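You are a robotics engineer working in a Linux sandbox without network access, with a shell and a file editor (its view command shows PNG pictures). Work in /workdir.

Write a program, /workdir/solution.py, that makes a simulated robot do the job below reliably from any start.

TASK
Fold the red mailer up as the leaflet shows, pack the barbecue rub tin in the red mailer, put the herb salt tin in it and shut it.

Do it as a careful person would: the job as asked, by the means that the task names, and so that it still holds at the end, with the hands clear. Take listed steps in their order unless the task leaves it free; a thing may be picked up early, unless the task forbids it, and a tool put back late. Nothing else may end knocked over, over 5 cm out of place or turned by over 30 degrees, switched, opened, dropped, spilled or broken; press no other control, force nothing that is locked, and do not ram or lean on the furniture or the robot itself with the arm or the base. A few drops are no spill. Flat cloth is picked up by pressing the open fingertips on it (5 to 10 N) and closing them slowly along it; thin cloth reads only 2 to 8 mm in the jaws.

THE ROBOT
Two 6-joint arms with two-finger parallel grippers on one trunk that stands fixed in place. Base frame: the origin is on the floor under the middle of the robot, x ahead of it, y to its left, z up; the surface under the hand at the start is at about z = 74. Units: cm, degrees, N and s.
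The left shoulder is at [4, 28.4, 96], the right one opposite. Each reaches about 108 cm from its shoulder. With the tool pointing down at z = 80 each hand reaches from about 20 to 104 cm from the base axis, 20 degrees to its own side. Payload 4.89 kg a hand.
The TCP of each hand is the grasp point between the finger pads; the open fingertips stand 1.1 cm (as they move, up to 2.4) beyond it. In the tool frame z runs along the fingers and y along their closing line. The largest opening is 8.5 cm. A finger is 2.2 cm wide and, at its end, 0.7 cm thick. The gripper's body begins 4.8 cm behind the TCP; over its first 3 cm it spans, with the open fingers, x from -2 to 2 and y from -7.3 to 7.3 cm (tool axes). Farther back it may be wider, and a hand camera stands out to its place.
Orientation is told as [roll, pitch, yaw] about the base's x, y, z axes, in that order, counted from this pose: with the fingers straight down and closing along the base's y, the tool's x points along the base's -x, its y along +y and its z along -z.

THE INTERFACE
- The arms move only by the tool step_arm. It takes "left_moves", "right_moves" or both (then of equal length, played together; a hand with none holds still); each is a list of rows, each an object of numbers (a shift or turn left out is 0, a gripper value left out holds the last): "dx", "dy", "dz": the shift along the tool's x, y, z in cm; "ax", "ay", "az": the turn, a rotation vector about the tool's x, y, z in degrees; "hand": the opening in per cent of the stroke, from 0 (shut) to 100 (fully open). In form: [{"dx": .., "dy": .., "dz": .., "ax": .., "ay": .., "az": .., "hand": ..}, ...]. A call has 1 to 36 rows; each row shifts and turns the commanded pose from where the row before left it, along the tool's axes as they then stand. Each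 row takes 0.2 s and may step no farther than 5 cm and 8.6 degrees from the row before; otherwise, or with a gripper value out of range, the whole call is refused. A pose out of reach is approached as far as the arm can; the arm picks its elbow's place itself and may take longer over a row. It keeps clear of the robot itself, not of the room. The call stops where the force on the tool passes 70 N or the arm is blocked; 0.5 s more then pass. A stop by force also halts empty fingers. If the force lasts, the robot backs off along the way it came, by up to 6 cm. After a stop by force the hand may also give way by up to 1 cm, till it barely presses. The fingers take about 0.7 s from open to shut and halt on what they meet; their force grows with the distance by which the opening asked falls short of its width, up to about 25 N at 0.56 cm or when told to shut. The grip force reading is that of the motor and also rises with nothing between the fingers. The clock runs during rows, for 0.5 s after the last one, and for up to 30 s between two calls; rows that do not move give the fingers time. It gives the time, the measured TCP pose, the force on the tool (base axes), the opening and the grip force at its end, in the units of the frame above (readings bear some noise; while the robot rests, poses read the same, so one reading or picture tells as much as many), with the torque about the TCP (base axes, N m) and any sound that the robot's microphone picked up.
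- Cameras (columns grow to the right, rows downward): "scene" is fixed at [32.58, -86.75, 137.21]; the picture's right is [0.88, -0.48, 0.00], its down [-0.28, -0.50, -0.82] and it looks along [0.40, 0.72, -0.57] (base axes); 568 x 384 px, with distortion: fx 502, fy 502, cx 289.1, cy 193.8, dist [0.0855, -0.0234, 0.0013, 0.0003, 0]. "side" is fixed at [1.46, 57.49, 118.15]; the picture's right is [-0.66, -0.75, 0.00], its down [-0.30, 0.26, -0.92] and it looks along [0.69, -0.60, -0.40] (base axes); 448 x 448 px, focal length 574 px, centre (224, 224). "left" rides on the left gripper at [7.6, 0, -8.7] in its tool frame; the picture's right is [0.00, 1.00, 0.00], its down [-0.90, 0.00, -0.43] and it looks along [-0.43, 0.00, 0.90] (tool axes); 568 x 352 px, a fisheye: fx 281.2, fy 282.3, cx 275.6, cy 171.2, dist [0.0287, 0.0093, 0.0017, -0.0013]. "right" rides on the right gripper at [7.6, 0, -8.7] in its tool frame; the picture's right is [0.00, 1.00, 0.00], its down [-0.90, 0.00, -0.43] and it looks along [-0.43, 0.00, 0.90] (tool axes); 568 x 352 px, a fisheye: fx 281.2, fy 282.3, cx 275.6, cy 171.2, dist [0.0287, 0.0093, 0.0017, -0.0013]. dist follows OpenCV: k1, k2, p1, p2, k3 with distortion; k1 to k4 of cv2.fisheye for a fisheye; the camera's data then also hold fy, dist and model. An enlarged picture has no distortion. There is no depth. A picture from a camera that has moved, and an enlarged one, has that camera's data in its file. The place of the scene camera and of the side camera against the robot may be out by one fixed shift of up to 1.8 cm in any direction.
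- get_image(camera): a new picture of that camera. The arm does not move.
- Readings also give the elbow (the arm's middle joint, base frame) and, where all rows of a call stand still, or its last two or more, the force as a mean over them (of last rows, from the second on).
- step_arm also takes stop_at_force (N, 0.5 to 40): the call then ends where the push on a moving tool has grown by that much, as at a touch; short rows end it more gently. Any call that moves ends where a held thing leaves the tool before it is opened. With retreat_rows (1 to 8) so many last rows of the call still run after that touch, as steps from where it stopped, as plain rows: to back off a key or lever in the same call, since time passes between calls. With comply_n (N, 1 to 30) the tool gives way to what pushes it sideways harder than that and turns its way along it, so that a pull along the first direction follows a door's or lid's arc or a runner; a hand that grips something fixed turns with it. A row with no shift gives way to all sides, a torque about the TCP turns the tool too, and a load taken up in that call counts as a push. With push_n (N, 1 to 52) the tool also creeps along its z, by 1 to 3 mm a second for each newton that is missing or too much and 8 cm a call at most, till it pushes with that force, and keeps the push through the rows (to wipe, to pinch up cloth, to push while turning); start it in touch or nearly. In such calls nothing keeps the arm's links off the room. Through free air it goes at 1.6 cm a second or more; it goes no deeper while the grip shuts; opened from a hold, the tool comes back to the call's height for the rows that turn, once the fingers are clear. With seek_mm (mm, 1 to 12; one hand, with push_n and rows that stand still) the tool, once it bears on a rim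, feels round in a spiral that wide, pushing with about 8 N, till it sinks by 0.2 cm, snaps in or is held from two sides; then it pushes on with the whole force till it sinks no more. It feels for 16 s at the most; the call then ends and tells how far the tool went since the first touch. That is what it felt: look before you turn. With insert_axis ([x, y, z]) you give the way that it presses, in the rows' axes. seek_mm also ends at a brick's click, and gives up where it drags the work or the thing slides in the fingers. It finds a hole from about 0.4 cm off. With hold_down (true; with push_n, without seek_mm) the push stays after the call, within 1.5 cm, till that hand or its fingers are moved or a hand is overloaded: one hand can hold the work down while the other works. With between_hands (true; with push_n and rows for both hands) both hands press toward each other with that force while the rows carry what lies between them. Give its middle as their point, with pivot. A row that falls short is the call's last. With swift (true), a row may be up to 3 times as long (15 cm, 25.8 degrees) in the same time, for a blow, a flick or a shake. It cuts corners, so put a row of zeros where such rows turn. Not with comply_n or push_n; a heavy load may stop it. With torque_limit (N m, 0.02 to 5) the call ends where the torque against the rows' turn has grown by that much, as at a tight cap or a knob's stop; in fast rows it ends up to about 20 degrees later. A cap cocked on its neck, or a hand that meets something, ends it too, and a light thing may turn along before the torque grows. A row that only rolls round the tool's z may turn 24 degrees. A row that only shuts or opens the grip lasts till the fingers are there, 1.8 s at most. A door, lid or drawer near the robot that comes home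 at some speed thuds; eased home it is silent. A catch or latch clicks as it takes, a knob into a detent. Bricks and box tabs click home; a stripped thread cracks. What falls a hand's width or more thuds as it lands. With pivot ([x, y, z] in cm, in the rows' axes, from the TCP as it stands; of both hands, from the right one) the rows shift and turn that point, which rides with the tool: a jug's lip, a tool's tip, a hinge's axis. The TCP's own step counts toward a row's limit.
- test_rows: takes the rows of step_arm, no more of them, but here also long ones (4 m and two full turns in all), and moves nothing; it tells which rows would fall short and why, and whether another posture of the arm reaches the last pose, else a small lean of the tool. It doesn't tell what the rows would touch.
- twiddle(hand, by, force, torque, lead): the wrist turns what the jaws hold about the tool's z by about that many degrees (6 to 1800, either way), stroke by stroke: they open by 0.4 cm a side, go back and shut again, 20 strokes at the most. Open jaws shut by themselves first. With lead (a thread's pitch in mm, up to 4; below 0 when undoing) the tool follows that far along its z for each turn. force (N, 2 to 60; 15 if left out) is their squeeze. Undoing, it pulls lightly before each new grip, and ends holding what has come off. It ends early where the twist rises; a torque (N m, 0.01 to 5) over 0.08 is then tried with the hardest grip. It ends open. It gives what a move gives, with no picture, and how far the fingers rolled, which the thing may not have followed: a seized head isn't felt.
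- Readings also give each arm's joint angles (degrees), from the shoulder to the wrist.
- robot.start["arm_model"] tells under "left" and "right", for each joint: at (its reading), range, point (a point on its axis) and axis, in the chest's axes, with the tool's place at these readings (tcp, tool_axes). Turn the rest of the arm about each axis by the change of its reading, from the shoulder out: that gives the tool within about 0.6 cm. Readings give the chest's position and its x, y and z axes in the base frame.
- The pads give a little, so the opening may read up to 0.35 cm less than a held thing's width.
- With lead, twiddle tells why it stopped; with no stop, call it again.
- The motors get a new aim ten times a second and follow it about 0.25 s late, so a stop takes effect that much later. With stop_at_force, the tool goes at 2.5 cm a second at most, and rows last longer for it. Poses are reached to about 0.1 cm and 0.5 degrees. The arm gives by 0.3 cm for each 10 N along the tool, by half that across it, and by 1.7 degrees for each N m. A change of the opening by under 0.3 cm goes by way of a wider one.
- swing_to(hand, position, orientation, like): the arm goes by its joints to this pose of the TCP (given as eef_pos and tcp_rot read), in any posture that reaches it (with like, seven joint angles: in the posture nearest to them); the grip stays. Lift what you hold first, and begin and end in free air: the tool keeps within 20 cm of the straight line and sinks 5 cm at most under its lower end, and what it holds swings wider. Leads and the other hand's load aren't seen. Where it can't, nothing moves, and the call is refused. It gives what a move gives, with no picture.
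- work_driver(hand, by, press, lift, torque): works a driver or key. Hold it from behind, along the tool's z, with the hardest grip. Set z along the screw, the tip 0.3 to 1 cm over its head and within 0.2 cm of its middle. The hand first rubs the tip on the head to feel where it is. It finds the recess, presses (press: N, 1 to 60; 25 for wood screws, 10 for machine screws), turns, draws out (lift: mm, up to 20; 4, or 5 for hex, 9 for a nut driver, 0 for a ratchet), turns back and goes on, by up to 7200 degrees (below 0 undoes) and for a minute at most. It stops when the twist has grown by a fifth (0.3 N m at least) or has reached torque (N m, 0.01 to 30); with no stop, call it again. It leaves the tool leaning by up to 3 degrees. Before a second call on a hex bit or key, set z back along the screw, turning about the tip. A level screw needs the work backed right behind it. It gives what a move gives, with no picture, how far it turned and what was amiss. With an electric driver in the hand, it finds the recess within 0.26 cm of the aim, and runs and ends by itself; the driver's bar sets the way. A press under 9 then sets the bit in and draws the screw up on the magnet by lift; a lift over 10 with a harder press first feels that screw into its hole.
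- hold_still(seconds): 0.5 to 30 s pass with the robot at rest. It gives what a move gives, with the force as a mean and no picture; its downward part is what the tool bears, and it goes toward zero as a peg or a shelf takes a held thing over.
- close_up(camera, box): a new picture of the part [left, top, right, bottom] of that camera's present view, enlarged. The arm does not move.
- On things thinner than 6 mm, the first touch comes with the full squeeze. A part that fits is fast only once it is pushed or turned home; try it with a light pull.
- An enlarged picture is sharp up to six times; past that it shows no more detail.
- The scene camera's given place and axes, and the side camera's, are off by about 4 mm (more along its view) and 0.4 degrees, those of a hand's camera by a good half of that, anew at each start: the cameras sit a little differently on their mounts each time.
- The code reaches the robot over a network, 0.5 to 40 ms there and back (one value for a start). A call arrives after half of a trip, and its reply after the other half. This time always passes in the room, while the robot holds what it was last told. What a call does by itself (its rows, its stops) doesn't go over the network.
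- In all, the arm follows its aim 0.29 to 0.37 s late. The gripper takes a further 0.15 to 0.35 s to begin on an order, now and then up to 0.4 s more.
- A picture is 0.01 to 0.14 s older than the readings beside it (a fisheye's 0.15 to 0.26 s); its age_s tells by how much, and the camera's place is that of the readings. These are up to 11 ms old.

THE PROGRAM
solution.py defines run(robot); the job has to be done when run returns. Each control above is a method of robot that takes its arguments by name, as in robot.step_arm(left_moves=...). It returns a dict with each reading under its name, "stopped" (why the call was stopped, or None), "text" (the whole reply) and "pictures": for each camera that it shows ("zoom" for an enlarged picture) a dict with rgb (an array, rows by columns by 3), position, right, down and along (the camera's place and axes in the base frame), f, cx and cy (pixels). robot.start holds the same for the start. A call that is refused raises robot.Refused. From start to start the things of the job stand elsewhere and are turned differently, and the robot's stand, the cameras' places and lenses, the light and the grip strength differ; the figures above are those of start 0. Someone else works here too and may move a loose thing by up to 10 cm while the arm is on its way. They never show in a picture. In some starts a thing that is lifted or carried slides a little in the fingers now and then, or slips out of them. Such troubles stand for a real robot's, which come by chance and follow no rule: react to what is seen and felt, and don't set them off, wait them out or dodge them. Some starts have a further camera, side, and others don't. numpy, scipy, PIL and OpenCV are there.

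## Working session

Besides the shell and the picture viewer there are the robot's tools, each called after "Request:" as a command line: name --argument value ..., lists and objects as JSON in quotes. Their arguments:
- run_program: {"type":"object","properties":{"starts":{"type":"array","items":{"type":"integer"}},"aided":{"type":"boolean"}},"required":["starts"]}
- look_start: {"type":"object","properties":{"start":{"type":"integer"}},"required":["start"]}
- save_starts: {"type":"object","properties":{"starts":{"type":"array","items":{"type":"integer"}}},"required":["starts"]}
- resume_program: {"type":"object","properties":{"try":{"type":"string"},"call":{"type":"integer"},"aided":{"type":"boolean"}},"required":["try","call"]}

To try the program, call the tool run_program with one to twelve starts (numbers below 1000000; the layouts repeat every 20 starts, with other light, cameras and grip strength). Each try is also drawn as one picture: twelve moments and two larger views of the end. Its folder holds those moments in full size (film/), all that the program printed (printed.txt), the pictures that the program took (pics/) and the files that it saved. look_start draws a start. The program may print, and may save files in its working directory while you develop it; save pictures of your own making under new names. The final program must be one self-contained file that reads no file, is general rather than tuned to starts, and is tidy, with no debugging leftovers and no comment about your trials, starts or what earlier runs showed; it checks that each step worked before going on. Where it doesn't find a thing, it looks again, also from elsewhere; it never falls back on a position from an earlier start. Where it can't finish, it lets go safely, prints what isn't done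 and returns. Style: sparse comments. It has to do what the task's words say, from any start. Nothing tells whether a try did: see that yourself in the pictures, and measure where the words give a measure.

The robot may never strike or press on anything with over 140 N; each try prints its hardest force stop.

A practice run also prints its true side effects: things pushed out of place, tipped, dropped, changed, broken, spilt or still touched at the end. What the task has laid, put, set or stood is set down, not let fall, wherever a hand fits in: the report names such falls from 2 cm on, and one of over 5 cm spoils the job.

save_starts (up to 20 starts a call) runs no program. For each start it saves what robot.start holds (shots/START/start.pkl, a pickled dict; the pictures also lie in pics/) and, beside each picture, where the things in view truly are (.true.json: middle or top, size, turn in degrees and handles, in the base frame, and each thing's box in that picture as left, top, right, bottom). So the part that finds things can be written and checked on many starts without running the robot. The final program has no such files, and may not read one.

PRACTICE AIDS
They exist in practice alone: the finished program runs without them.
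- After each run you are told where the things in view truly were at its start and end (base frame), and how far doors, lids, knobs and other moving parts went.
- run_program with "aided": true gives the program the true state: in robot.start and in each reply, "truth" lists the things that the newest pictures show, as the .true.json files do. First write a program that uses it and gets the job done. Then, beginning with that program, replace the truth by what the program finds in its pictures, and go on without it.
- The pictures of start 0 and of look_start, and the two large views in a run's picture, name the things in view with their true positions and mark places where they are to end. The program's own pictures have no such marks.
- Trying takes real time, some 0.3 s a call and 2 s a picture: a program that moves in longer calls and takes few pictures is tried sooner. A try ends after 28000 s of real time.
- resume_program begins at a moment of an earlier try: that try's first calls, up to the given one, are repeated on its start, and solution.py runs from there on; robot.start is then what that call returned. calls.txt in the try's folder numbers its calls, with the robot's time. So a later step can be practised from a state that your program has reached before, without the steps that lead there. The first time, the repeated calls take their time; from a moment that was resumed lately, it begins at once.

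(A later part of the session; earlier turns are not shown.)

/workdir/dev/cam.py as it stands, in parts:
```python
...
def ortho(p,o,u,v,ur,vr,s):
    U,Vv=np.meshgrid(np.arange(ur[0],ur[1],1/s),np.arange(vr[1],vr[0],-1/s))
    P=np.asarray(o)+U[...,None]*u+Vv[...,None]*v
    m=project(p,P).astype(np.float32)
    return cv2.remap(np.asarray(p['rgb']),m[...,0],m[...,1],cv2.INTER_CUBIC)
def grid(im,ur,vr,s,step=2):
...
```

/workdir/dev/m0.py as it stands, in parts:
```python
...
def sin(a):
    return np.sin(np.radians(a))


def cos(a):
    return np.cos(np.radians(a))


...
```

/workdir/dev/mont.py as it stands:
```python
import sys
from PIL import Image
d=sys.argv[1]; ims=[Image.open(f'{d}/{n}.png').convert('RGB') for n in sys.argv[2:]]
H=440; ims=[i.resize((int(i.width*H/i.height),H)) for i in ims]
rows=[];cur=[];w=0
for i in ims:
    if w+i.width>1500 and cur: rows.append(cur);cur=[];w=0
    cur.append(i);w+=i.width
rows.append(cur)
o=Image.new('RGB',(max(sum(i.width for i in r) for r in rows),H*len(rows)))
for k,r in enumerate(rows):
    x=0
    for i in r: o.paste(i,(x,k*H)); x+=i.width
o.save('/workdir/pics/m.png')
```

Request:
run_program --starts '[12,18,5]' --aided true

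```text
start 12: the program ran to its end; ended at 238 s after 115 calls; force stops 0; side effects: none; picture: runs/022_start12/film.png
truly, at the start (base frame, cm): red mailer middle [64.1, 4.4, 74.1], turned -28.0 degrees; barbecue rub tin middle [55.7, 38.9, 74.9], turned -158.0 degrees; red mailer inside top [64.3, 4.8, 74.3], turned -28.0 degrees; herb salt tin middle [64.3, -36.7, 74.9], turned 97.0 degrees; red mailer left lid wing middle [62.2, 25.2, 74.1], turned to 0.0 degrees (shut 90.0, open 0.0); red mailer right front ear middle [71.1, -9.1, 74.1], turned to -0.0 degrees (shut 90.0, open 0.0); red mailer left back ear middle [57.2, 17.9, 74.1], turned to 0.0 degrees (shut 90.0, open 0.0); red mailer tuck flap middle [76.2, 27.1, 74.1], turned to -0.0 degrees (shut 90.0, open 0.0); red mailer lid middle [72.3, 19.8, 74.1], turned to -0.0 degrees (shut 90.0, open 0.0); red mailer front wall middle [60.0, -3.3, 74.1], turned to 0.0 degrees (shut 90.0, open 0.0); red mailer left inner wall middle [46.1, 14.0, 74.1], turned to -0.0 degrees (shut 90.0, open 0.0); red mailer left wall top middle [49.1, 12.4, 74.1], turned to -0.0 degrees (shut 90.0, open 0.0); red mailer back wall middle [68.3, 12.2, 74.1], turned to -0.0 degrees (shut 90.0, open 0.0); red mailer left outer wall middle [52.2, 10.8, 74.1], turned to -0.0 degrees (shut 90.0, open 0.0); red mailer right outer wall middle [76.0, -2.0, 74.1], turned to -0.0 degrees (shut 90.0, open 0.0); red mailer right wall top middle [79.1, -3.6, 74.1], turned to 0.0 degrees (shut 90.0, open 0.0)
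truly, at the end (base frame, cm): red mailer middle [64.5, -4.3, 74.1], turned 84.0 degrees; barbecue rub tin middle [55.7, 38.9, 74.9], turned -158.0 degrees; red mailer inside top [64.1, -4.3, 74.3], turned 84.0 degrees; herb salt tin middle [64.3, -36.7, 74.9], turned 97.0 degrees; red mailer left back ear middle [56.9, -16.0, 77.1], turned to 1.0 degrees (shut 90.0, open 0.0); red mailer left lid wing middle [52.8, -14.6, 84.6], turned to 1.1 degrees (shut 90.0, open 0.0); red mailer left outer wall middle [63.0, -17.7, 74.2], turned to 0.1 degrees (shut 90.0, open 0.0); red mailer left wall top middle [62.6, -21.2, 74.2], turned to -0.1 degrees (shut 90.0, open 0.0); red mailer left inner wall middle [62.2, -24.6, 74.2], turned to -0.1 degrees (shut 90.0, open 0.0); red mailer front wall middle [73.2, -5.3, 74.7], turned to 10.5 degrees (shut 90.0, open 0.0); red mailer right front ear middle [74.5, 7.1, 74.7], turned to 0.4 degrees (shut 90.0, open 0.0); red mailer back wall middle [58.2, -3.6, 77.2], turned to 77.9 degrees (shut 90.0, open 0.0); red mailer right outer wall middle [66.0, 9.1, 74.2], turned to 0.1 degrees (shut 90.0, open 0.0); red mailer left front ear middle [71.6, -17.7, 74.7], turned to 0.7 degrees (shut 90.0, open 0.0); red mailer lid middle [54.1, -3.1, 84.5], turned to -27.7 degrees (shut 90.0, open 0.0); red mailer right wall top middle [66.4, 12.6, 74.2], turned to -0.0 degrees (shut 90.0, open 0.0)
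truly, parts that move: red mailer left lid wing turns from 90 (shut) to 0 (open) degrees: 0 at the start, -1.7 to 1.2 on the way, 1.1 at the end; red mailer right front ear turns from 90 (shut) to 0 (open) degrees: -0 at the start, -0 to 0.5 on the way, 0.4 at the end; red mailer left back ear turns from 90 (shut) to 0 (open) degrees: 0 at the start, -14.4 to 12.7 on the way, 1 at the end; red mailer tuck flap turns from 90 (shut) to 0 (open) degrees: -0 at the start, -27 to 52.2 on the way, 1.2 at the end; red mailer lid turns from 90 (shut) to 0 (open) degrees: -0 at the start, -54.4 to 39.6 on the way, -27.7 at the end; red mailer front wall turns from 90 (shut) to 0 (open) degrees: 0 at the start, 0 to 12.6 on the way, 10.5 at the end; red mailer left inner wall turns from 90 (shut) to 0 (open) degrees: -0 at the start, -0.1 to -0 on the way, -0.1 at the end; red mailer left wall top turns from 90 (shut) to 0 (open) degrees: -0 at the start, -0.2 to -0 on the way, -0.1 at the end

start 18: the program ran to its end; ended at 257 s after 117 calls; force stops 0; side effects: gift front is still touched; picture: runs/022_start18/film.png
truly, at the start (base frame, cm): red mailer middle [62.6, 5.1, 74.1], turned 158.0 degrees; barbecue rub tin middle [60.4, 24.0, 74.9], turned 8.0 degrees; red mailer inside top [62.4, 4.7, 74.3], turned 158.0 degrees; herb salt tin middle [49.2, -45.3, 74.9], turned 98.0 degrees; red mailer right front ear middle [54.3, 17.9, 74.1], turned to -0.0 degrees (shut 90.0, open 0.0); red mailer front wall middle [65.9, 13.2, 74.1], turned to 0.0 degrees (shut 90.0, open 0.0); red mailer right outer wall middle [50.1, 10.2, 74.1], turned to -0.0 degrees (shut 90.0, open 0.0); red mailer right wall top middle [46.9, 11.6, 74.1], turned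 to 0.0 degrees (shut 90.0, open 0.0); red mailer tuck flap middle [52.8, -18.7, 74.1], turned to -0.0 degrees (shut 90.0, open 0.0); red mailer right inner wall middle [43.7, 12.9, 74.1], turned to 0.0 degrees (shut 90.0, open 0.0); red mailer left front ear middle [77.4, 8.4, 74.1], turned to -0.0 degrees (shut 90.0, open 0.0); red mailer left lid wing middle [66.6, -15.4, 74.1], turned to 0.0 degrees (shut 90.0, open 0.0); red mailer right back ear middle [47.7, 1.8, 74.1], turned to 0.0 degrees (shut 90.0, open 0.0); red mailer lid middle [55.9, -11.0, 74.1], turned to -0.0 degrees (shut 90.0, open 0.0); red mailer back wall middle [59.2, -3.1, 74.1], turned to -0.0 degrees (shut 90.0, open 0.0); red mailer left outer wall middle [75.1, 0.0, 74.1], turned to -0.0 degrees (shut 90.0, open 0.0)
truly, at the end (base frame, cm): red mailer middle [55.8, 0.1, 74.2], turned -90.0 degrees; barbecue rub tin middle [48.0, 27.7, 74.9], turned -28.0 degrees; red mailer inside top [56.2, 0.1, 74.3], turned -90.0 degrees; herb salt tin middle [49.2, -45.3, 74.9], turned 98.0 degrees; red mailer front wall middle [50.2, 0.1, 77.3], turned to 89.5 degrees (shut 90.0, open 0.0); red mailer left inner wall middle [55.9, 11.7, 81.2], turned to 67.3 degrees (shut 90.0, open 0.0); red mailer right front ear middle [52.6, -9.9, 77.2], turned to 89.6 degrees (shut 90.0, open 0.0); red mailer left wall top middle [55.9, 14.4, 79.5], turned to 33.9 degrees (shut 90.0, open 0.0); red mailer left back ear middle [59.7, 10.2, 77.6], turned to 87.4 degrees (shut 90.0, open 0.0); red mailer left front ear middle [52.7, 10.1, 77.2], turned to 89.8 degrees (shut 90.0, open 0.0); red mailer left lid wing middle [66.3, 11.6, 84.6], turned to 0.6 degrees (shut 90.0, open 0.0); red mailer left outer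 wall middle [55.8, 12.4, 76.7], turned to 51.4 degrees (shut 90.0, open 0.0); red mailer right back ear middle [59.6, -9.9, 77.6], turned to 89.7 degrees (shut 90.0, open 0.0); red mailer right outer wall middle [55.8, -13.4, 74.2], turned to 0.6 degrees (shut 90.0, open 0.0); red mailer back wall middle [62.1, 0.1, 77.2], turned to 78.1 degrees (shut 90.0, open 0.0); red mailer right wall top middle [55.8, -16.9, 74.2], turned to 0.6 degrees (shut 90.0, open 0.0)
truly, parts that move: red mailer right front ear turns from 90 (shut) to 0 (open) degrees: -0 at the start, -6.6 to 151.9 on the way, 89.6 at the end; red mailer front wall turns from 90 (shut) to 0 (open) degrees: 0 at the start, 0 to 138.1 on the way, 89.5 at the end; red mailer right outer wall turns from 90 (shut) to 0 (open) degrees: -0 at the start, -0.1 to 5.6 on the way, 0.6 at the end; red mailer right wall top turns from 90 (shut) to 0 (open) degrees: 0 at the start, -0.1 to 0.6 on the way, 0.6 at the end; red mailer tuck flap turns from 90 (shut) to 0 (open) degrees: -0 at the start, -19.3 to 49.3 on the way, 2.6 at the end; red mailer right inner wall turns from 90 (shut) to 0 (open) degrees: 0 at the start, 0 to 0 on the way, 0 at the end; red mailer left front ear turns from 90 (shut) to 0 (open) degrees: -0 at the start, -6.6 to 152.1 on the way, 89.8 at the end; red mailer left lid wing turns from 90 (shut) to 0 (open) degrees: 0 at the start, 0 to 0.7 on the way, 0.6 at the end

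start 5: the program ran to its end; ended at 253 s after 117 calls; force stops 0; side effects: gift front is still touched; picture: runs/022_start5/film.png
truly, at the start (base frame, cm): red mailer middle [71.4, 11.7, 74.1], turned 177.0 degrees; barbecue rub tin middle [66.3, 34.4, 74.9], turned -145.0 degrees; red mailer inside top [71.4, 11.3, 74.3], turned 177.0 degrees; herb salt tin middle [78.6, -31.4, 74.9], turned -69.0 degrees; red mailer tuck flap middle [70.0, -14.0, 74.1], turned to -0.0 degrees (shut 90.0, open 0.0); red mailer right front ear middle [59.4, 21.0, 74.1], turned to -0.0 degrees (shut 90.0, open 0.0); red mailer right lid wing middle [58.9, -5.1, 74.1], turned to 0.0 degrees (shut 90.0, open 0.0); red mailer lid middle [70.4, -5.7, 74.1], turned to -0.0 degrees (shut 90.0, open 0.0); red mailer front wall middle [71.9, 20.5, 74.1], turned to 0.0 degrees (shut 90.0, open 0.0); red mailer right outer wall middle [57.9, 12.5, 74.1], turned to -0.0 degrees (shut 90.0, open 0.0); red mailer right wall top middle [54.4, 12.6, 74.1], turned to 0.0 degrees (shut 90.0, open 0.0); red mailer right inner wall middle [51.0, 12.8, 74.1], turned to 0.0 degrees (shut 90.0, open 0.0); red mailer left lid wing middle [81.9, -6.4, 74.1], turned to 0.0 degrees (shut 90.0, open 0.0); red mailer back wall middle [70.9, 2.9, 74.1], turned to -0.0 degrees (shut 90.0, open 0.0); red mailer right back ear middle [58.4, 3.7, 74.1], turned to 0.0 degrees (shut 90.0, open 0.0); red mailer left front ear middle [84.4, 19.7, 74.1], turned to -0.0 degrees (shut 90.0, open 0.0)
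truly, at the end (base frame, cm): red mailer middle [57.8, 0.0, 74.2], turned -90.0 degrees; barbecue rub tin middle [66.3, 34.4, 74.9], turned -145.0 degrees; red mailer inside top [58.2, 0.0, 74.4], turned -90.0 degrees; herb salt tin middle [78.6, -31.4, 74.9], turned -69.0 degrees; red mailer front wall middle [52.1, 0.0, 77.4], turned to 89.5 degrees (shut 90.0, open 0.0); red mailer left inner wall middle [57.8, 11.6, 81.4], turned to 66.2 degrees (shut 90.0, open 0.0); red mailer right front ear middle [54.6, -10.0, 77.2], turned to 89.7 degrees (shut 90.0, open 0.0); red mailer left wall top middle [57.8, 14.3, 79.6], turned to 33.6 degrees (shut 90.0, open 0.0); red mailer left back ear middle [61.6, 10.2, 77.7], turned to 86.5 degrees (shut 90.0, open 0.0); red mailer left front ear middle [54.6, 10.0, 77.4], turned to 89.6 degrees (shut 90.0, open 0.0); red mailer left outer wall middle [57.7, 12.3, 76.8], turned to 51.2 degrees (shut 90.0, open 0.0); red mailer left lid wing middle [68.4, 11.5, 84.5], turned to 0.4 degrees (shut 90.0, open 0.0); red mailer right back ear middle [61.6, -10.0, 77.6], turned to 89.7 degrees (shut 90.0, open 0.0); red mailer right outer wall middle [57.8, -13.5, 74.2], turned to 0.8 degrees (shut 90.0, open 0.0); red mailer back wall middle [64.1, 0.0, 77.3], turned to 77.9 degrees (shut 90.0, open 0.0); red mailer right wall top middle [57.8, -17.0, 74.2], turned to 0.6 degrees (shut 90.0, open 0.0)
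truly, parts that move: red mailer tuck flap turns from 90 (shut) to 0 (open) degrees: -0 at the start, -27.8 to 50.7 on the way, 0.2 at the end; red mailer right front ear turns from 90 (shut) to 0 (open) degrees: -0 at the start, -4.9 to 152 on the way, 89.7 at the end; red mailer right lid wing turns from 90 (shut) to 0 (open) degrees: 0 at the start, 0 to 1 on the way, 0.9 at the end; red mailer lid turns from 90 (shut) to 0 (open) degrees: -0 at the start, -58.1 to 46.5 on the way, -29.4 at the end; red mailer front wall turns from 90 (shut) to 0 (open) degrees: 0 at the start, 0 to 137.3 on the way, 89.5 at the end; red mailer right outer wall turns from 90 (shut) to 0 (open) degrees: -0 at the start, -0.1 to 5.6 on the way, 0.8 at the end; red mailer right wall top turns from 90 (shut) to 0 (open) degrees: 0 at the start, 0 to 0.6 on the way, 0.6 at the end; red mailer right inner wall turns from 90 (shut) to 0 (open) degrees: 0 at the start, 0 to 0 on the way, -0 at the end
```

```bash
cd /workdir && cut -c1-190 runs/022_start5/log.txt; echo; head -16 runs/022_start12/log.txt | cut -c1-150; echo; head -12 runs/022_start18/log.txt | cut -c1-150; python3 dev/mont.py runs/022_start5 c tilt raise s1 s2 s5
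```

```text
3 7s drag [59.  6. 74.] 180 61.2 6.5 74.1 178.0  l[ 2  2 10] r[ 3  3 10]
7 12s drag [59.  6. 74.] 180 59.3 6.0 74.1 180.0  l[3 1 6] r[ 3 -1  8]
15 26s  arc -0.03 -0.00 59.3 5.9 74.1 180.0 fw=52 l[-1  8  3] r[-3 -2 26]
18 40s dwell 59.3 5.9 74.1 180.0 fw=137 lfe=-5 rfe=-5 l[-1  5  3] r[-3 -1 26]
19 42s front 59.3 5.9 74.1 180.0 fw=81 l[0 0 0] r[-3 -2 26]
27 56s  arc 0.04 -0.02 59.4 6.0 74.2 179.0 fw=81 tf=51 l[-5  4 25] r[ 0 -9  4]
32 66s under 59.5 7.7 74.1 179.0 fw=80 tf=21 l[-4  0 15] r[0 0 1]
33 67s pinch 0.51 59.5 7.7 74.1 179.0 fw=80 tf=30 l[-3  1 14] r[0 5 4]
34 69s taut 59.5 7.4 74.1 179.0 bw=37 fw=80 l=12 tf=16 l[-2  1 15] r[ 0 -4  1]
35 71s taut 59.5 7.4 74.1 179.0 bw=71 fw=80 l=46 tf=-28 l[-1 -1 14] r[ 7 -1  5]
39 82s free 59.5 7.4 74.1 179.0 bw=34 fw=80 l=23 l[-1 -1 14] r[-1  0  0]
40 85s slide 59.5 7.4 74.1 179.0 bw=49 fw=80 l=23 l[-2  0 16] r[ 0 -3 -1]
41 88s over 59.5 7.6 74.1 179.0 bw=141 fw=80 lbe=-12 l=-55 rbe=-12 l[-1  3 15] r[ -3 -14  12]
42 97s dwell 59.5 7.6 74.1 179.0 bw=143 fw=80 lbe=-19 l=-58 rbe=-19 l[ 0  4 15] r[  0 -12   9]
44 103s back 59.5 7.7 74.1 179.0 bw=78 fw=80 lbe=-7 l=-31 rbe=-7 l[0 0 0] r[0 0 0]
46 108s pinch 0.28 59.5 8.0 74.2 179.0 bw=76 fw=90 lbe=-7 l=-31 rbe=-7 l[0 0 0] r[ 0  0 -1]
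49 114s turned [58.  0. 74.] 57.8 0.0 74.1 -90.0 bw=71 fw=81 lbe=-7 l=-31 rbe=-7 l[ 1 -1  1] r[0 0 0]
55 128s  ear0 0.26 57.8 0.0 74.2 -90.0 bw=71 fw=81 lbe=-7 l=-31 l[-3  0 16] r[ 0 -3  0]
56 130s  ear1 57.9 0.0 74.2 -90.0 bw=88 fw=81 lbe=-7 l=-31 rbe=80 l[-3  1 16] r[0 0 0]
57 132s  ear1 57.8 0.0 74.1 -90.0 bw=88 fw=81 lbe=-7 l=-30 rbe=130 l[-3 -1 15] r[ 0 -2  0]
58 134s  ear1 57.8 0.0 74.1 -90.0 bw=87 fw=81 lbe=-7 l=-30 rbe=152 l[-2 -1 16] r[-2  0  2]
62 146s ear 57.9 0.0 74.1 -90.0 bw=79 fw=81 lbe=-7 l=-30 rbe=90 l[-1 -1 14] r[0 0 0]
64 152s  ear0 0.28 57.9 0.0 74.2 -90.0 bw=79 fw=88 lbe=-7 l=-30 rbe=90 l[-1  0 15] r[ 0 -1  0]
65 155s  ear1 57.9 0.0 74.1 -90.0 bw=79 fw=88 lbe=-7 l=-30 rbe=90 rfe=80 l[-1 -2 15] r[ 0 -2  2]
66 157s  ear1 57.9 0.0 74.2 -90.0 bw=79 fw=87 lbe=-7 l=-30 rbe=90 rfe=130 l[-1 -1 14] r[0 0 0]
67 158s  ear1 57.9 0.0 74.1 -90.0 bw=79 fw=87 lbe=-7 l=-30 rbe=90 rfe=152 l[ 0 -1 16] r[0 1 2]
71 171s ear 57.9 0.0 74.1 -90.0 bw=78 fw=81 lbe=-7 l=-30 rbe=90 rfe=90 l[-1 -1 14] r[ 0 -1  1]
76 182s  ear0 0.26 57.9 0.0 74.1 -90.0 bw=78 fw=81 l=-30 rbe=90 rfe=90 l[-1  1  0] r[-4  0 16]
77 185s  ear1 57.9 0.0 74.1 -90.0 bw=88 fw=81 lbe=80 l=-30 rbe=90 rfe=90 l[0 1 1] r[-3  0 16]
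78 187s  ear1 57.9 0.0 74.1 -90.0 bw=87 fw=81 lbe=130 l=-29 rbe=90 rfe=90 l[ 0 -1  1] r[-3  1 16]
79 188s  ear1 57.9 0.0 74.1 -90.0 bw=88 fw=81 lbe=152 l=-29 rbe=90 rfe=90 l[-1  0  1] r[-2  1 15]
83 200s ear 58.0 0.0 74.1 -90.0 bw=79 fw=81 lbe=90 l=-29 rbe=90 rfe=90 l[ 0  0 -1] r[-2  1 15]
85 206s  ear0 0.27 58.0 0.0 74.1 -90.0 bw=79 fw=88 lbe=90 l=-29 rbe=90 rfe=90 l[ 0 -1  0] r[-1  0 15]
86 209s  ear1 58.0 0.0 74.2 -90.0 bw=79 fw=88 lbe=90 lfe=80 l=-29 rbe=90 rfe=90 l[ 0  1 -1] r[-1  1 14]
87 212s  ear1 58.0 0.0 74.2 -90.0 bw=79 fw=87 lbe=90 lfe=130 l=-29 rbe=90 rfe=90 l[ 0  3 -1] r[ 0  1 15]
88 213s  ear1 58.0 0.0 74.2 -90.0 bw=79 fw=87 lbe=90 lfe=152 l=-29 rbe=90 rfe=90 l[ 0  3 -1] r[-1 -1 15]
92 226s ear 57.9 0.0 74.1 -90.0 bw=79 fw=81 lbe=90 lfe=90 l=-29 rbe=90 rfe=90 l[0 1 0] r[ 0  0 16]
96 230s clamp 0.28 57.8 0.0 74.2 -90.0 bw=77 fw=90 lbe=90 lfe=90 l=-29 rbe=90 rfe=90 l[0 0 0] r[-1  0  1]
97 231s tilt 57.8 -0.1 75.2 -90.0 bw=76 fw=89 lbe=90 lfe=90 l=-29 rbe=90 rfe=90 row=6 l[-1  0 -1] r[-1  0  1]
100 234s under 57.7 0.0 74.3 -90.0 bw=76 fw=89 lbe=90 lfe=90 liw=8 low=16 lwt=8 l=-29 rbe=90 rfe=90 l[0 0 0] r[0 0 0]
101 235s raise 57.7 0.0 74.3 -90.0 bw=76 fw=89 lbe=90 lfe=90 liw=7 low=36 lwt=8 l=-29 rbe=90 rfe=90 l[ 0  0 -1] r[0 0 0]
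102 236s raise 57.7 -0.1 74.3 -90.0 bw=76 fw=89 lbe=90 lfe=90 liw=6 low=60 lwt=7 l=-29 rbe=90 rfe=90 l[ 0  1 -1] r[ 0 -1  1]
103 238s raise 57.7 -0.1 74.2 -90.0 bw=76 fw=89 lbe=90 lfe=90 liw=5 low=86 lwt=6 l=-29 rbe=90 rfe=90 l[0 1 0] r[ 0 -1 -1]
104 239s raise 57.8 -0.2 74.2 -90.0 bw=76 fw=89 lbe=92 lfe=91 liw=12 low=90 lwt=29 l=-29 rbe=90 rfe=90 l[0 4 1] r[-1 -3  1]
106 240s open 57.8 0.0 74.2 -90.0 bw=76 fw=89 lbe=91 lfe=90 liw=6 low=90 lwt=20 l=-29 rbe=90 rfe=90 l[0 1 0] r[ 0 -1  0]
107 241s s1 57.8 -0.1 74.2 -90.0 bw=76 fw=89 lbe=94 lfe=90 liw=12 low=90 lwt=45 l=-29 rbe=90 rfe=90 l[0 3 1] r[ 0 -3 -1]
109 243s s2 57.8 -0.1 74.2 -90.0 bw=76 fw=90 lbe=100 lfe=90 liw=22 low=90 lwt=69 l=-29 rbe=90 rfe=90 l[-1  1  2] r[ 1  0 -1]
110 244s s2 57.8 -0.1 74.2 -90.0 bw=76 fw=90 lbe=97 lfe=90 liw=62 low=90 lwt=57 l=-29 rbe=90 rfe=90 l[-1  0  2] r[ 1 -1  0]
112 247s s3 57.8 0.1 74.2 -90.0 bw=76 fw=89 lbe=89 lfe=90 liw=87 low=88 lwt=53 l=-29 rbe=90 rfe=90 l[ 0 -3  1] r[1 3 0]
113 248s s4 57.8 0.1 74.2 -90.0 bw=76 fw=90 lbe=89 lfe=90 liw=101 low=89 lwt=49 l=-29 rbe=90 rfe=90 l[ 0 -4  7] r[ 0  3 -2]
114 250s s5 1.11 57.7 0.1 74.2 -89.0 bw=77 fw=89 lbe=90 lfe=90 liw=124 low=90 lwt=53 l=-29 rbe=90 rfe=90 l[ 0 -2  2] r[0 4 0]
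117 253s rolled 57.8 0.0 74.2 -90.0 bw=78 fw=90 lbe=86 lfe=90 liw=66 low=51 lwt=34 l=-29 rbe=90 rfe=90 l[ 0  0 -1] r[1 0 0]

3 8s drag [60. -6. 74.] 0 58.2 -6.5 74.1 -1.0  l[ 4  4 11] r[0 3 7]
11 22s  arc -0.02 0.05 58.2 -6.4 74.1 -1.0 fw=13 l[-4  4 24] r[0 0 0]
14 36s dwell 58.4 -5.4 74.1 -1.0 fw=10 l[-1  9 24] r[0 0 0]
15 38s front 58.4 -5.4 74.1 -1.0 fw=10 l[ 0  8 24] r[0 0 0]
23 52s  arc -0.03 -0.01 58.5 -5.5 74.2 -1.0 fw=10 tf=52 l[2 9 4] r[-5 -5 23]
28 62s under 58.5 -6.8 74.1 -1.0 fw=10 tf=22 l[0 0 0] r[-4  0 15]
29 64s pinch 0.46 58.5 -6.7 74.1 -1.0 fw=10 tf=34 l[ 0 -6  6] r[-3 -1 14]
30 66s taut 58.5 -6.6 74.1 -1.0 bw=39 fw=10 l=11 tf=14 l[1 4 1] r[-4  2 16]
31 68s taut 58.5 -6.7 74.1 -1.0 bw=76 fw=10 l=40 tf=-27 l[8 2 6] r[-1  0 14]
35 78s free 58.5 -6.7 74.1 -1.0 bw=37 fw=10 l=19 tf=3 l[0 0 0] r[-3  0 14]
36 81s slide 58.5 -6.7 74.1 -1.0 bw=49 fw=10 l=22 tf=3 l[0 2 0] r[-2  0 14]
37 84s over 58.6 -6.9 74.1 -1.0 bw=140 fw=10 lbe=-10 l=-52 rbe=-10 l[-3 14 11] r[-2 -5 15]
38 93s dwell 58.6 -6.9 74.1 -1.0 bw=142 fw=10 lbe=-14 l=-54 rbe=-14 l[-1 11  9] r[-2 -6 15]
40 100s back 58.6 -6.9 74.1 -1.0 bw=78 fw=10 l=-28 l[0 0 0] r[-1  0  0]
42 105s pinch 0.01 58.6 -6.9 74.1 -1.0 bw=78 fw=10 l=-28 l[1 0 0] r[-2  0 -1]
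45 111s turned [59.  0. 74.] 58.2 -5.7 74.1 -6.0 bw=72 fw=10 l=-28 l[1 0 1] r[0 0 1]

3 7s drag [49.  6. 74.] 180 54.4 6.3 74.1 169.0  l[ 5  1 10] r[ 4 -3  7]
7 12s drag [49.  6. 74.] 180 50.6 6.0 74.2 175.0  l[ 4  1 10] r[2 0 9]
15 26s  arc -0.05 0.01 50.6 6.0 74.1 176.0 fw=51 l[3 9 5] r[-5 -4 24]
18 41s dwell 50.6 6.0 74.1 176.0 fw=138 lfe=-7 rfe=-7 l[0 4 3] r[-3 -3 24]
19 42s front 50.6 6.0 74.1 176.0 fw=81 l[0 0 0] r[-2 -3 24]
27 57s  arc -0.06 0.02 50.7 6.1 74.2 175.0 fw=81 tf=49 l[-4  4 25] r[ 0 -8  3]
32 67s under 50.7 7.0 74.1 176.0 fw=81 tf=21 l[-3  0 14] r[1 0 0]
33 68s pinch 0.33 50.7 6.8 74.1 176.0 fw=81 tf=38 l[-2 -1 16] r[2 6 2]
34 71s taut 50.7 6.7 74.1 176.0 bw=42 fw=81 l=10 tf=12 l[-2 -3 14] r[ 0 -1 -2]
35 73s taut 50.7 6.7 74.1 176.0 bw=97 fw=81 l=10 tf=-19 l[-2 -2 15] r[0 0 8]
39 83s free 50.7 6.7 74.1 176.0 bw=48 fw=81 tf=3 l[ 0  0 15] r[ 1  0 -1]
40 86s slide 50.8 6.7 74.1 176.0 bw=62 fw=81 tf=3 l[-1 -1 14] r[ 0  0 -1]
```

View /workdir/pics/m.png

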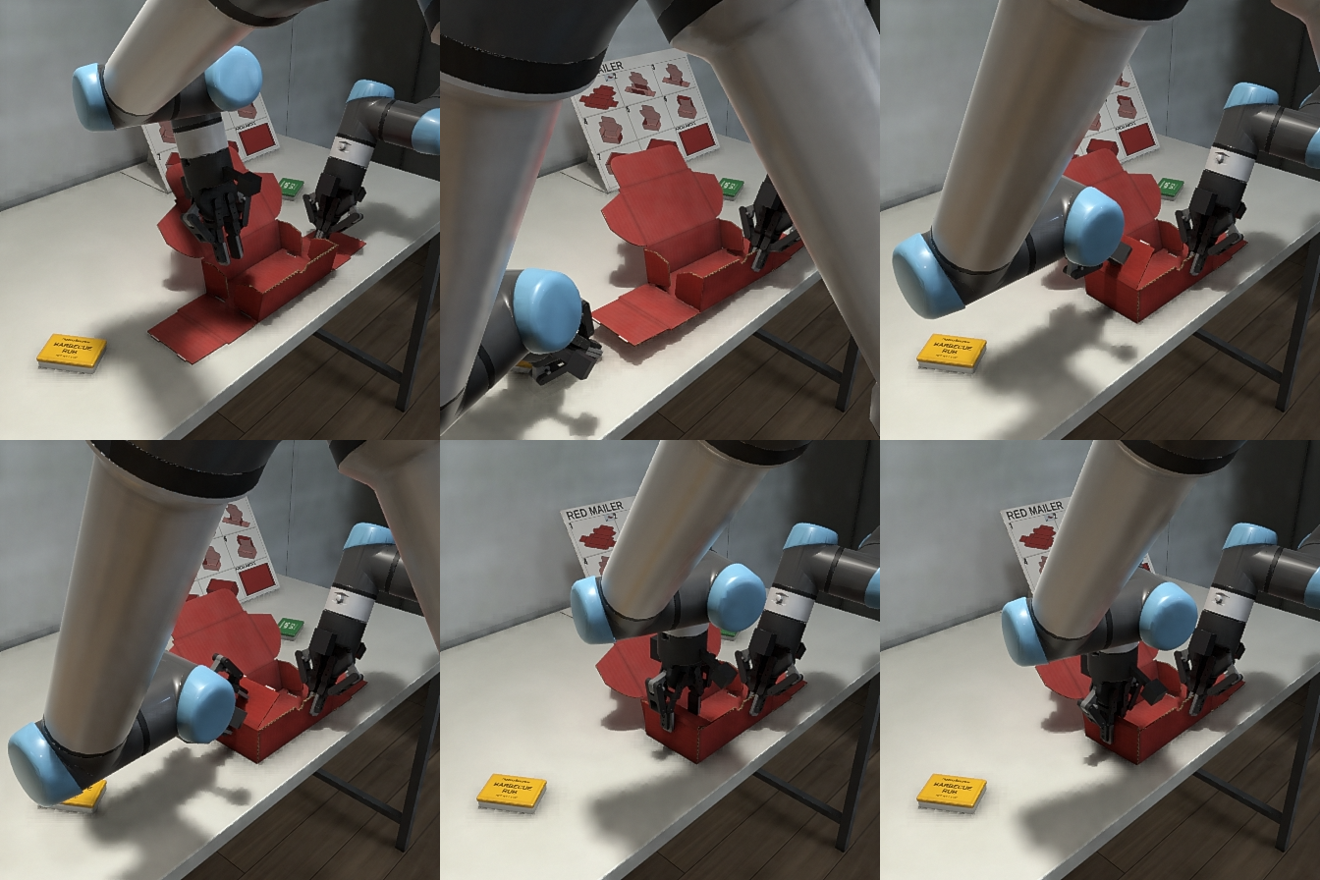

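```bash
cd /workdir
python3 -c "
import json
for t in json.load(open('shots/5/pics/000_scene.true.json' if __import__('os').path.exists('shots/5/pics/000_scene.true.json') else __import__('glob').glob('shots/5/pics/*scene*.true.json')[0])):
    if 'tin' in t['name'] or 'wing' in t['name'] or 'tuck' in t['name']: print(t)
"; cat dev/cam.py; ls pics | head -50
```

```text
import numpy as np, cv2, pickle
def project(p,P):
    q=np.asarray(P,float)-np.asarray(p['position'])
    x,y,z=q@np.asarray(p['right']),q@np.asarray(p['down']),q@np.asarray(p['along'])
    m=p.get('model'); fy=p.get('fy',p['f'])
    if m=='fisheye':
        r=np.hypot(x,y)+1e-9; t=np.arctan2(r,z); k=p['dist']; t2=t*t
        d=t*(1+t2*(k[0]+t2*(k[1]+t2*(k[2]+t2*k[3]))))/r; a,b=x*d,y*d
    else:
        z=np.maximum(z,1e-3); a,b=x/z,y/z
        if m=='radial':
            k1,k2,p1,p2,k3=p['dist']; r2=np.minimum(a*a+b*b,2); g=1+r2*(k1+r2*(k2+r2*k3))
            a,b=a*g+2*p1*a*b+p2*(r2+2*a*a),b*g+p1*(r2+2*b*b)+2*p2*a*b
    return np.stack([p['f']*a+p['cx'],fy*b+p['cy']],-1)
def ortho(p,o,u,v,ur,vr,s):
    U,Vv=np.meshgrid(np.arange(ur[0],ur[1],1/s),np.arange(vr[1],vr[0],-1/s))
    P=np.asarray(o)+U[...,None]*u+Vv[...,None]*v
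    m=project(p,P).astype(np.float32)
    return cv2.remap(np.asarray(p['rgb']),m[...,0],m[...,1],cv2.INTER_CUBIC)
def grid(im,ur,vr,s,step=2):
    im=im.copy(); o=im.copy()
    for a in range(int(np.ceil(ur[0])),int(ur[1])+1):
        if a%step==0:
            x=int(round((a-ur[0])*s)); cv2.line(o,(x,0),(x,im.shape[0]),(0,255,255),1); cv2.putText(im,str(a),(x+2,12),0,.4,(0,0,255)); cv2.putText(o,str(a),(x+2,12),0,.4,(0,0,255))
    for a in range(int(np.ceil(vr[0])),int(vr[1])+1):
        if a%step==0:
            y=int(round((vr[1]-a)*s)); cv2.line(o,(0,y),(im.shape[1],y),(0,255,255),1); cv2.putText(im,str(a),(2,y-2),0,.4,(0,0,255)); cv2.putText(o,str(a),(2,y-2),0,.4,(0,0,255))
    return cv2.addWeighted(im,.75,o,.25,0)
all_scene0.png
all_scene1.png
g.png
leaf.png
leaf0.png
m.png
o1.png
o2.png
tab.pngTraceback (most recent call last):
  File "<string>", line 4, in <module>
    if 'tin' in t['name'] or 'wing' in t['name'] or 'tuck' in t['name']: print(t)
                ~^^^^^^^^
TypeError: string indices must be integers, not 'str'
```

```bash
cd /workdir; python3 -c "
import json,glob
f=glob.glob('shots/5/pics/*scene*.true.json')[0]
d=json.load(open(f)); print(type(d), list(d)[:10])
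L=[v for v in d.values() if isinstance(v,list)][0]
for t in L:
    if 'tin' in t['name'] or 'wing' in t['name'] or 'tuck' in t['name']: print(t)
"
```

```text
<class 'dict'> ['time_s', 'things']
{'name': 'barbecue rub tin', 'centre': [66.3, 34.4, 74.9], 'size': [8.4, 5.4, 1.9], 'yaw': -145.0, 'tilt': 0, 'foot_top_z': [74.0, 75.9], 'box': [177, 125, 198, 143]}
{'name': 'herb salt tin', 'centre': [78.6, -31.4, 74.9], 'size': [8.4, 5.4, 1.9], 'yaw': -69.0, 'tilt': 0, 'foot_top_z': [74.0, 75.9], 'box': [263, 282, 315, 331]}
{'name': 'red mailer tuck flap', 'centre': [70.0, -14.0, 74.1], 'handles': [[69.9, -16.0, 74.1]], 'moves': 'turns', 'axis': [-1.0, 0.06, 0.0], 'pivot': [70.1, -11.2, 74.1], 'now': -0.0, 'shut_open': [90.0, 0.0], 'box': [180, 237, 267, 269]}
{'name': 'red mailer right lid wing', 'centre': [58.9, -5.1, 74.1], 'handles': [[56.6, -6.1, 74.1]], 'moves': 'turns', 'axis': [0.06, 1.0, 0.0], 'pivot': [61.2, -5.0, 74.1], 'now': 0.0, 'shut_open': [90.0, 0.0], 'box': [151, 218, 178, 249]}
{'name': 'red mailer left lid wing', 'centre': [81.9, -6.4, 74.1], 'handles': [[84.1, -7.7, 74.1]], 'moves': 'turns', 'axis': [-0.06, -1.0, 0.0], 'pivot': [79.6, -6.1, 74.1], 'now': 0.0, 'shut_open': [90.0, 0.0], 'box': [257, 205, 288, 235]}
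```

View /workdir/pics/o1.png

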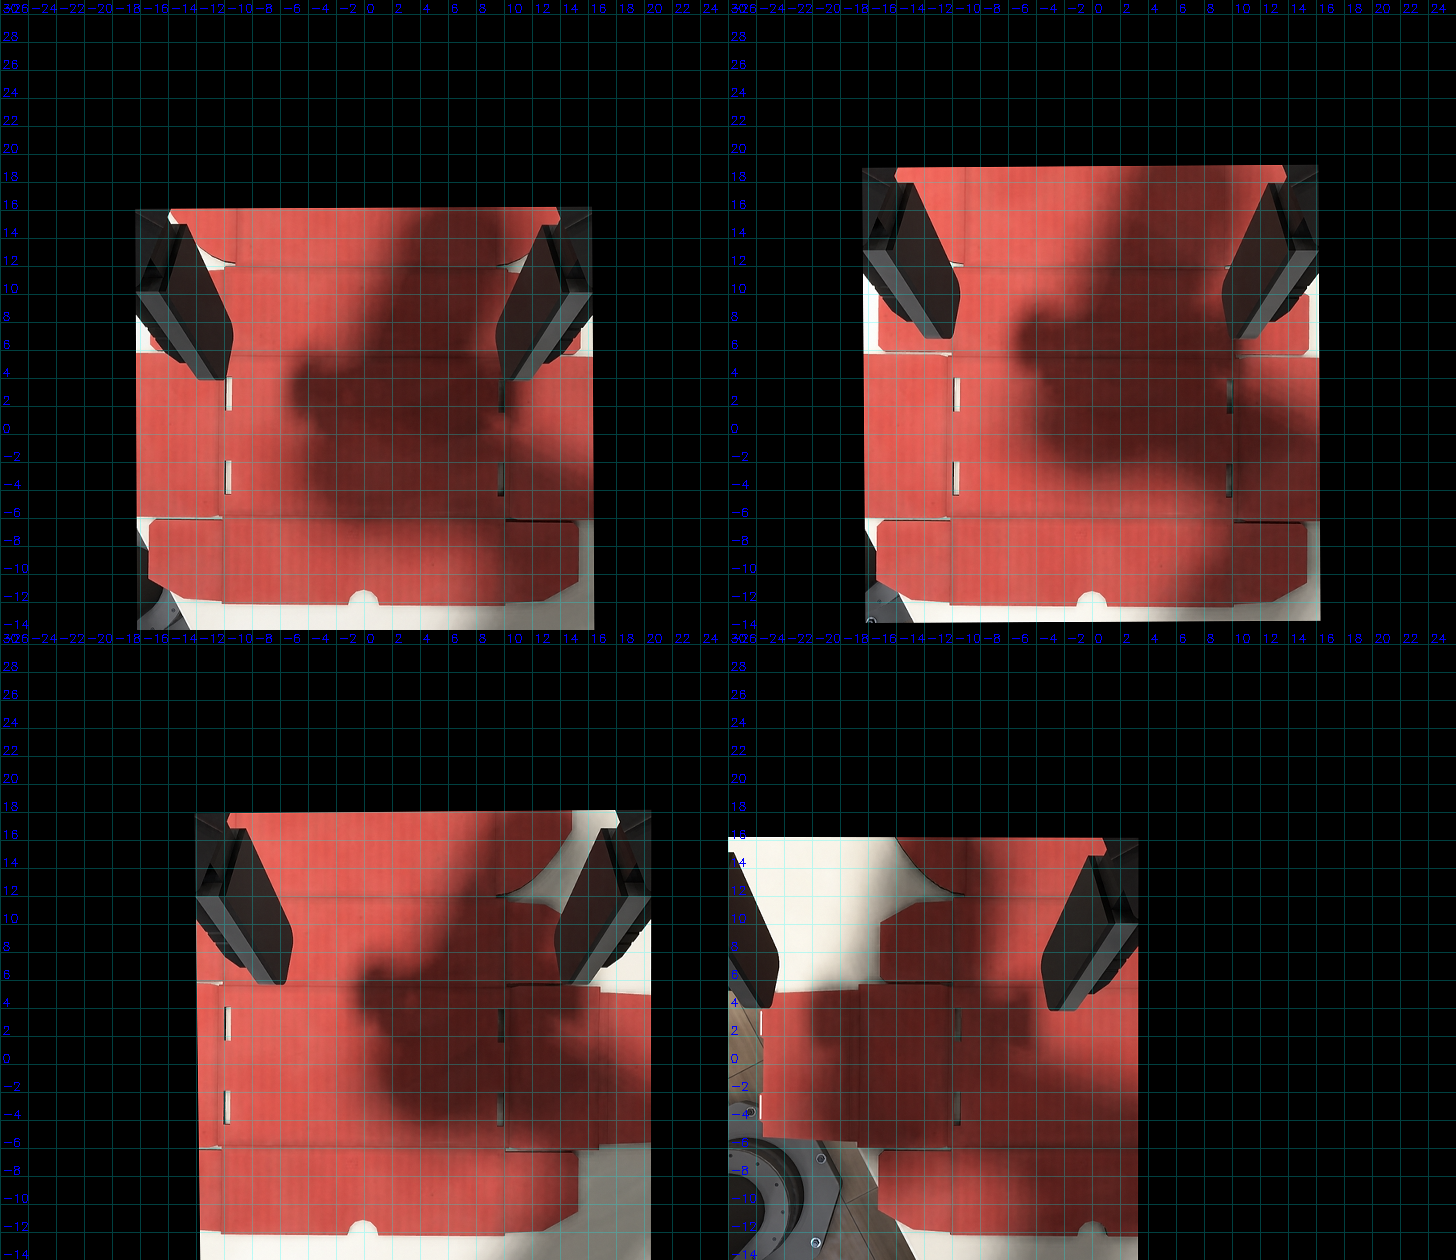

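```bash
cd /workdir && cat > /tmp/outl.py <<'E'
import sys; sys.path.insert(0,'dev')
from cam import *
import json,glob
s=24; ur=(-25,25); vr=(-13,30)
acc=0; cnt=0
for n in range(20):
    st=pickle.load(open(f'shots/{n}/start.pkl','rb'))
    T={}
    for f in glob.glob(f'shots/{n}/pics/*.true.json'):
        for t in json.load(open(f))['things']: T[t['name']]=t
    m=T['red mailer']; a=np.radians(m['yaw']); u=np.array([np.cos(a),np.sin(a),0]); v=np.array([-u[1],u[0],0])
    for c in ('left','right'):
        p=st['pictures'][c]
        im=ortho(p,[*m['centre'][:2],74.2],u,v,ur,vr,s).astype(float)
        red=(im[...,0]>1.45*im[...,1]+5)&(im[...,0]>1.45*im[...,2]+5)&(abs(im[...,1]-im[...,2])<.2*im[...,0])&(im[...,0]>60)
        ok=im.max(-1)>70
        acc=acc+red*ok*1.; cnt=cnt+ok*1.
acc=acc+acc[:,::-1]; cnt=cnt+cnt[:,::-1]
im=(255*acc/np.maximum(cnt,1)).astype(np.uint8)
im=grid(np.dstack([im]*3),ur,vr,s,1)
cv2.imwrite('pics/g.png',im[:,24*s:])
print({k:v for k,v in st['pictures']['left'].items() if k!='rgb'})
E
python3 /tmp/outl.py
```

```text
{'position': array([ 55.62,  29.1 , 110.08]), 'right': array([ 8.e-04,  1.e+00, -8.e-04]), 'down': array([ 9.022e-01, -4.000e-04,  4.313e-01]), 'along': array([ 0.4313, -0.0011, -0.9022]), 'f': 281.2, 'cx': 275.6, 'cy': 171.2, 'fy': 282.3, 'dist': array([ 0.0287,  0.0093,  0.0017, -0.0013]), 'model': 'fisheye', 'age_s': 0.214}
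```

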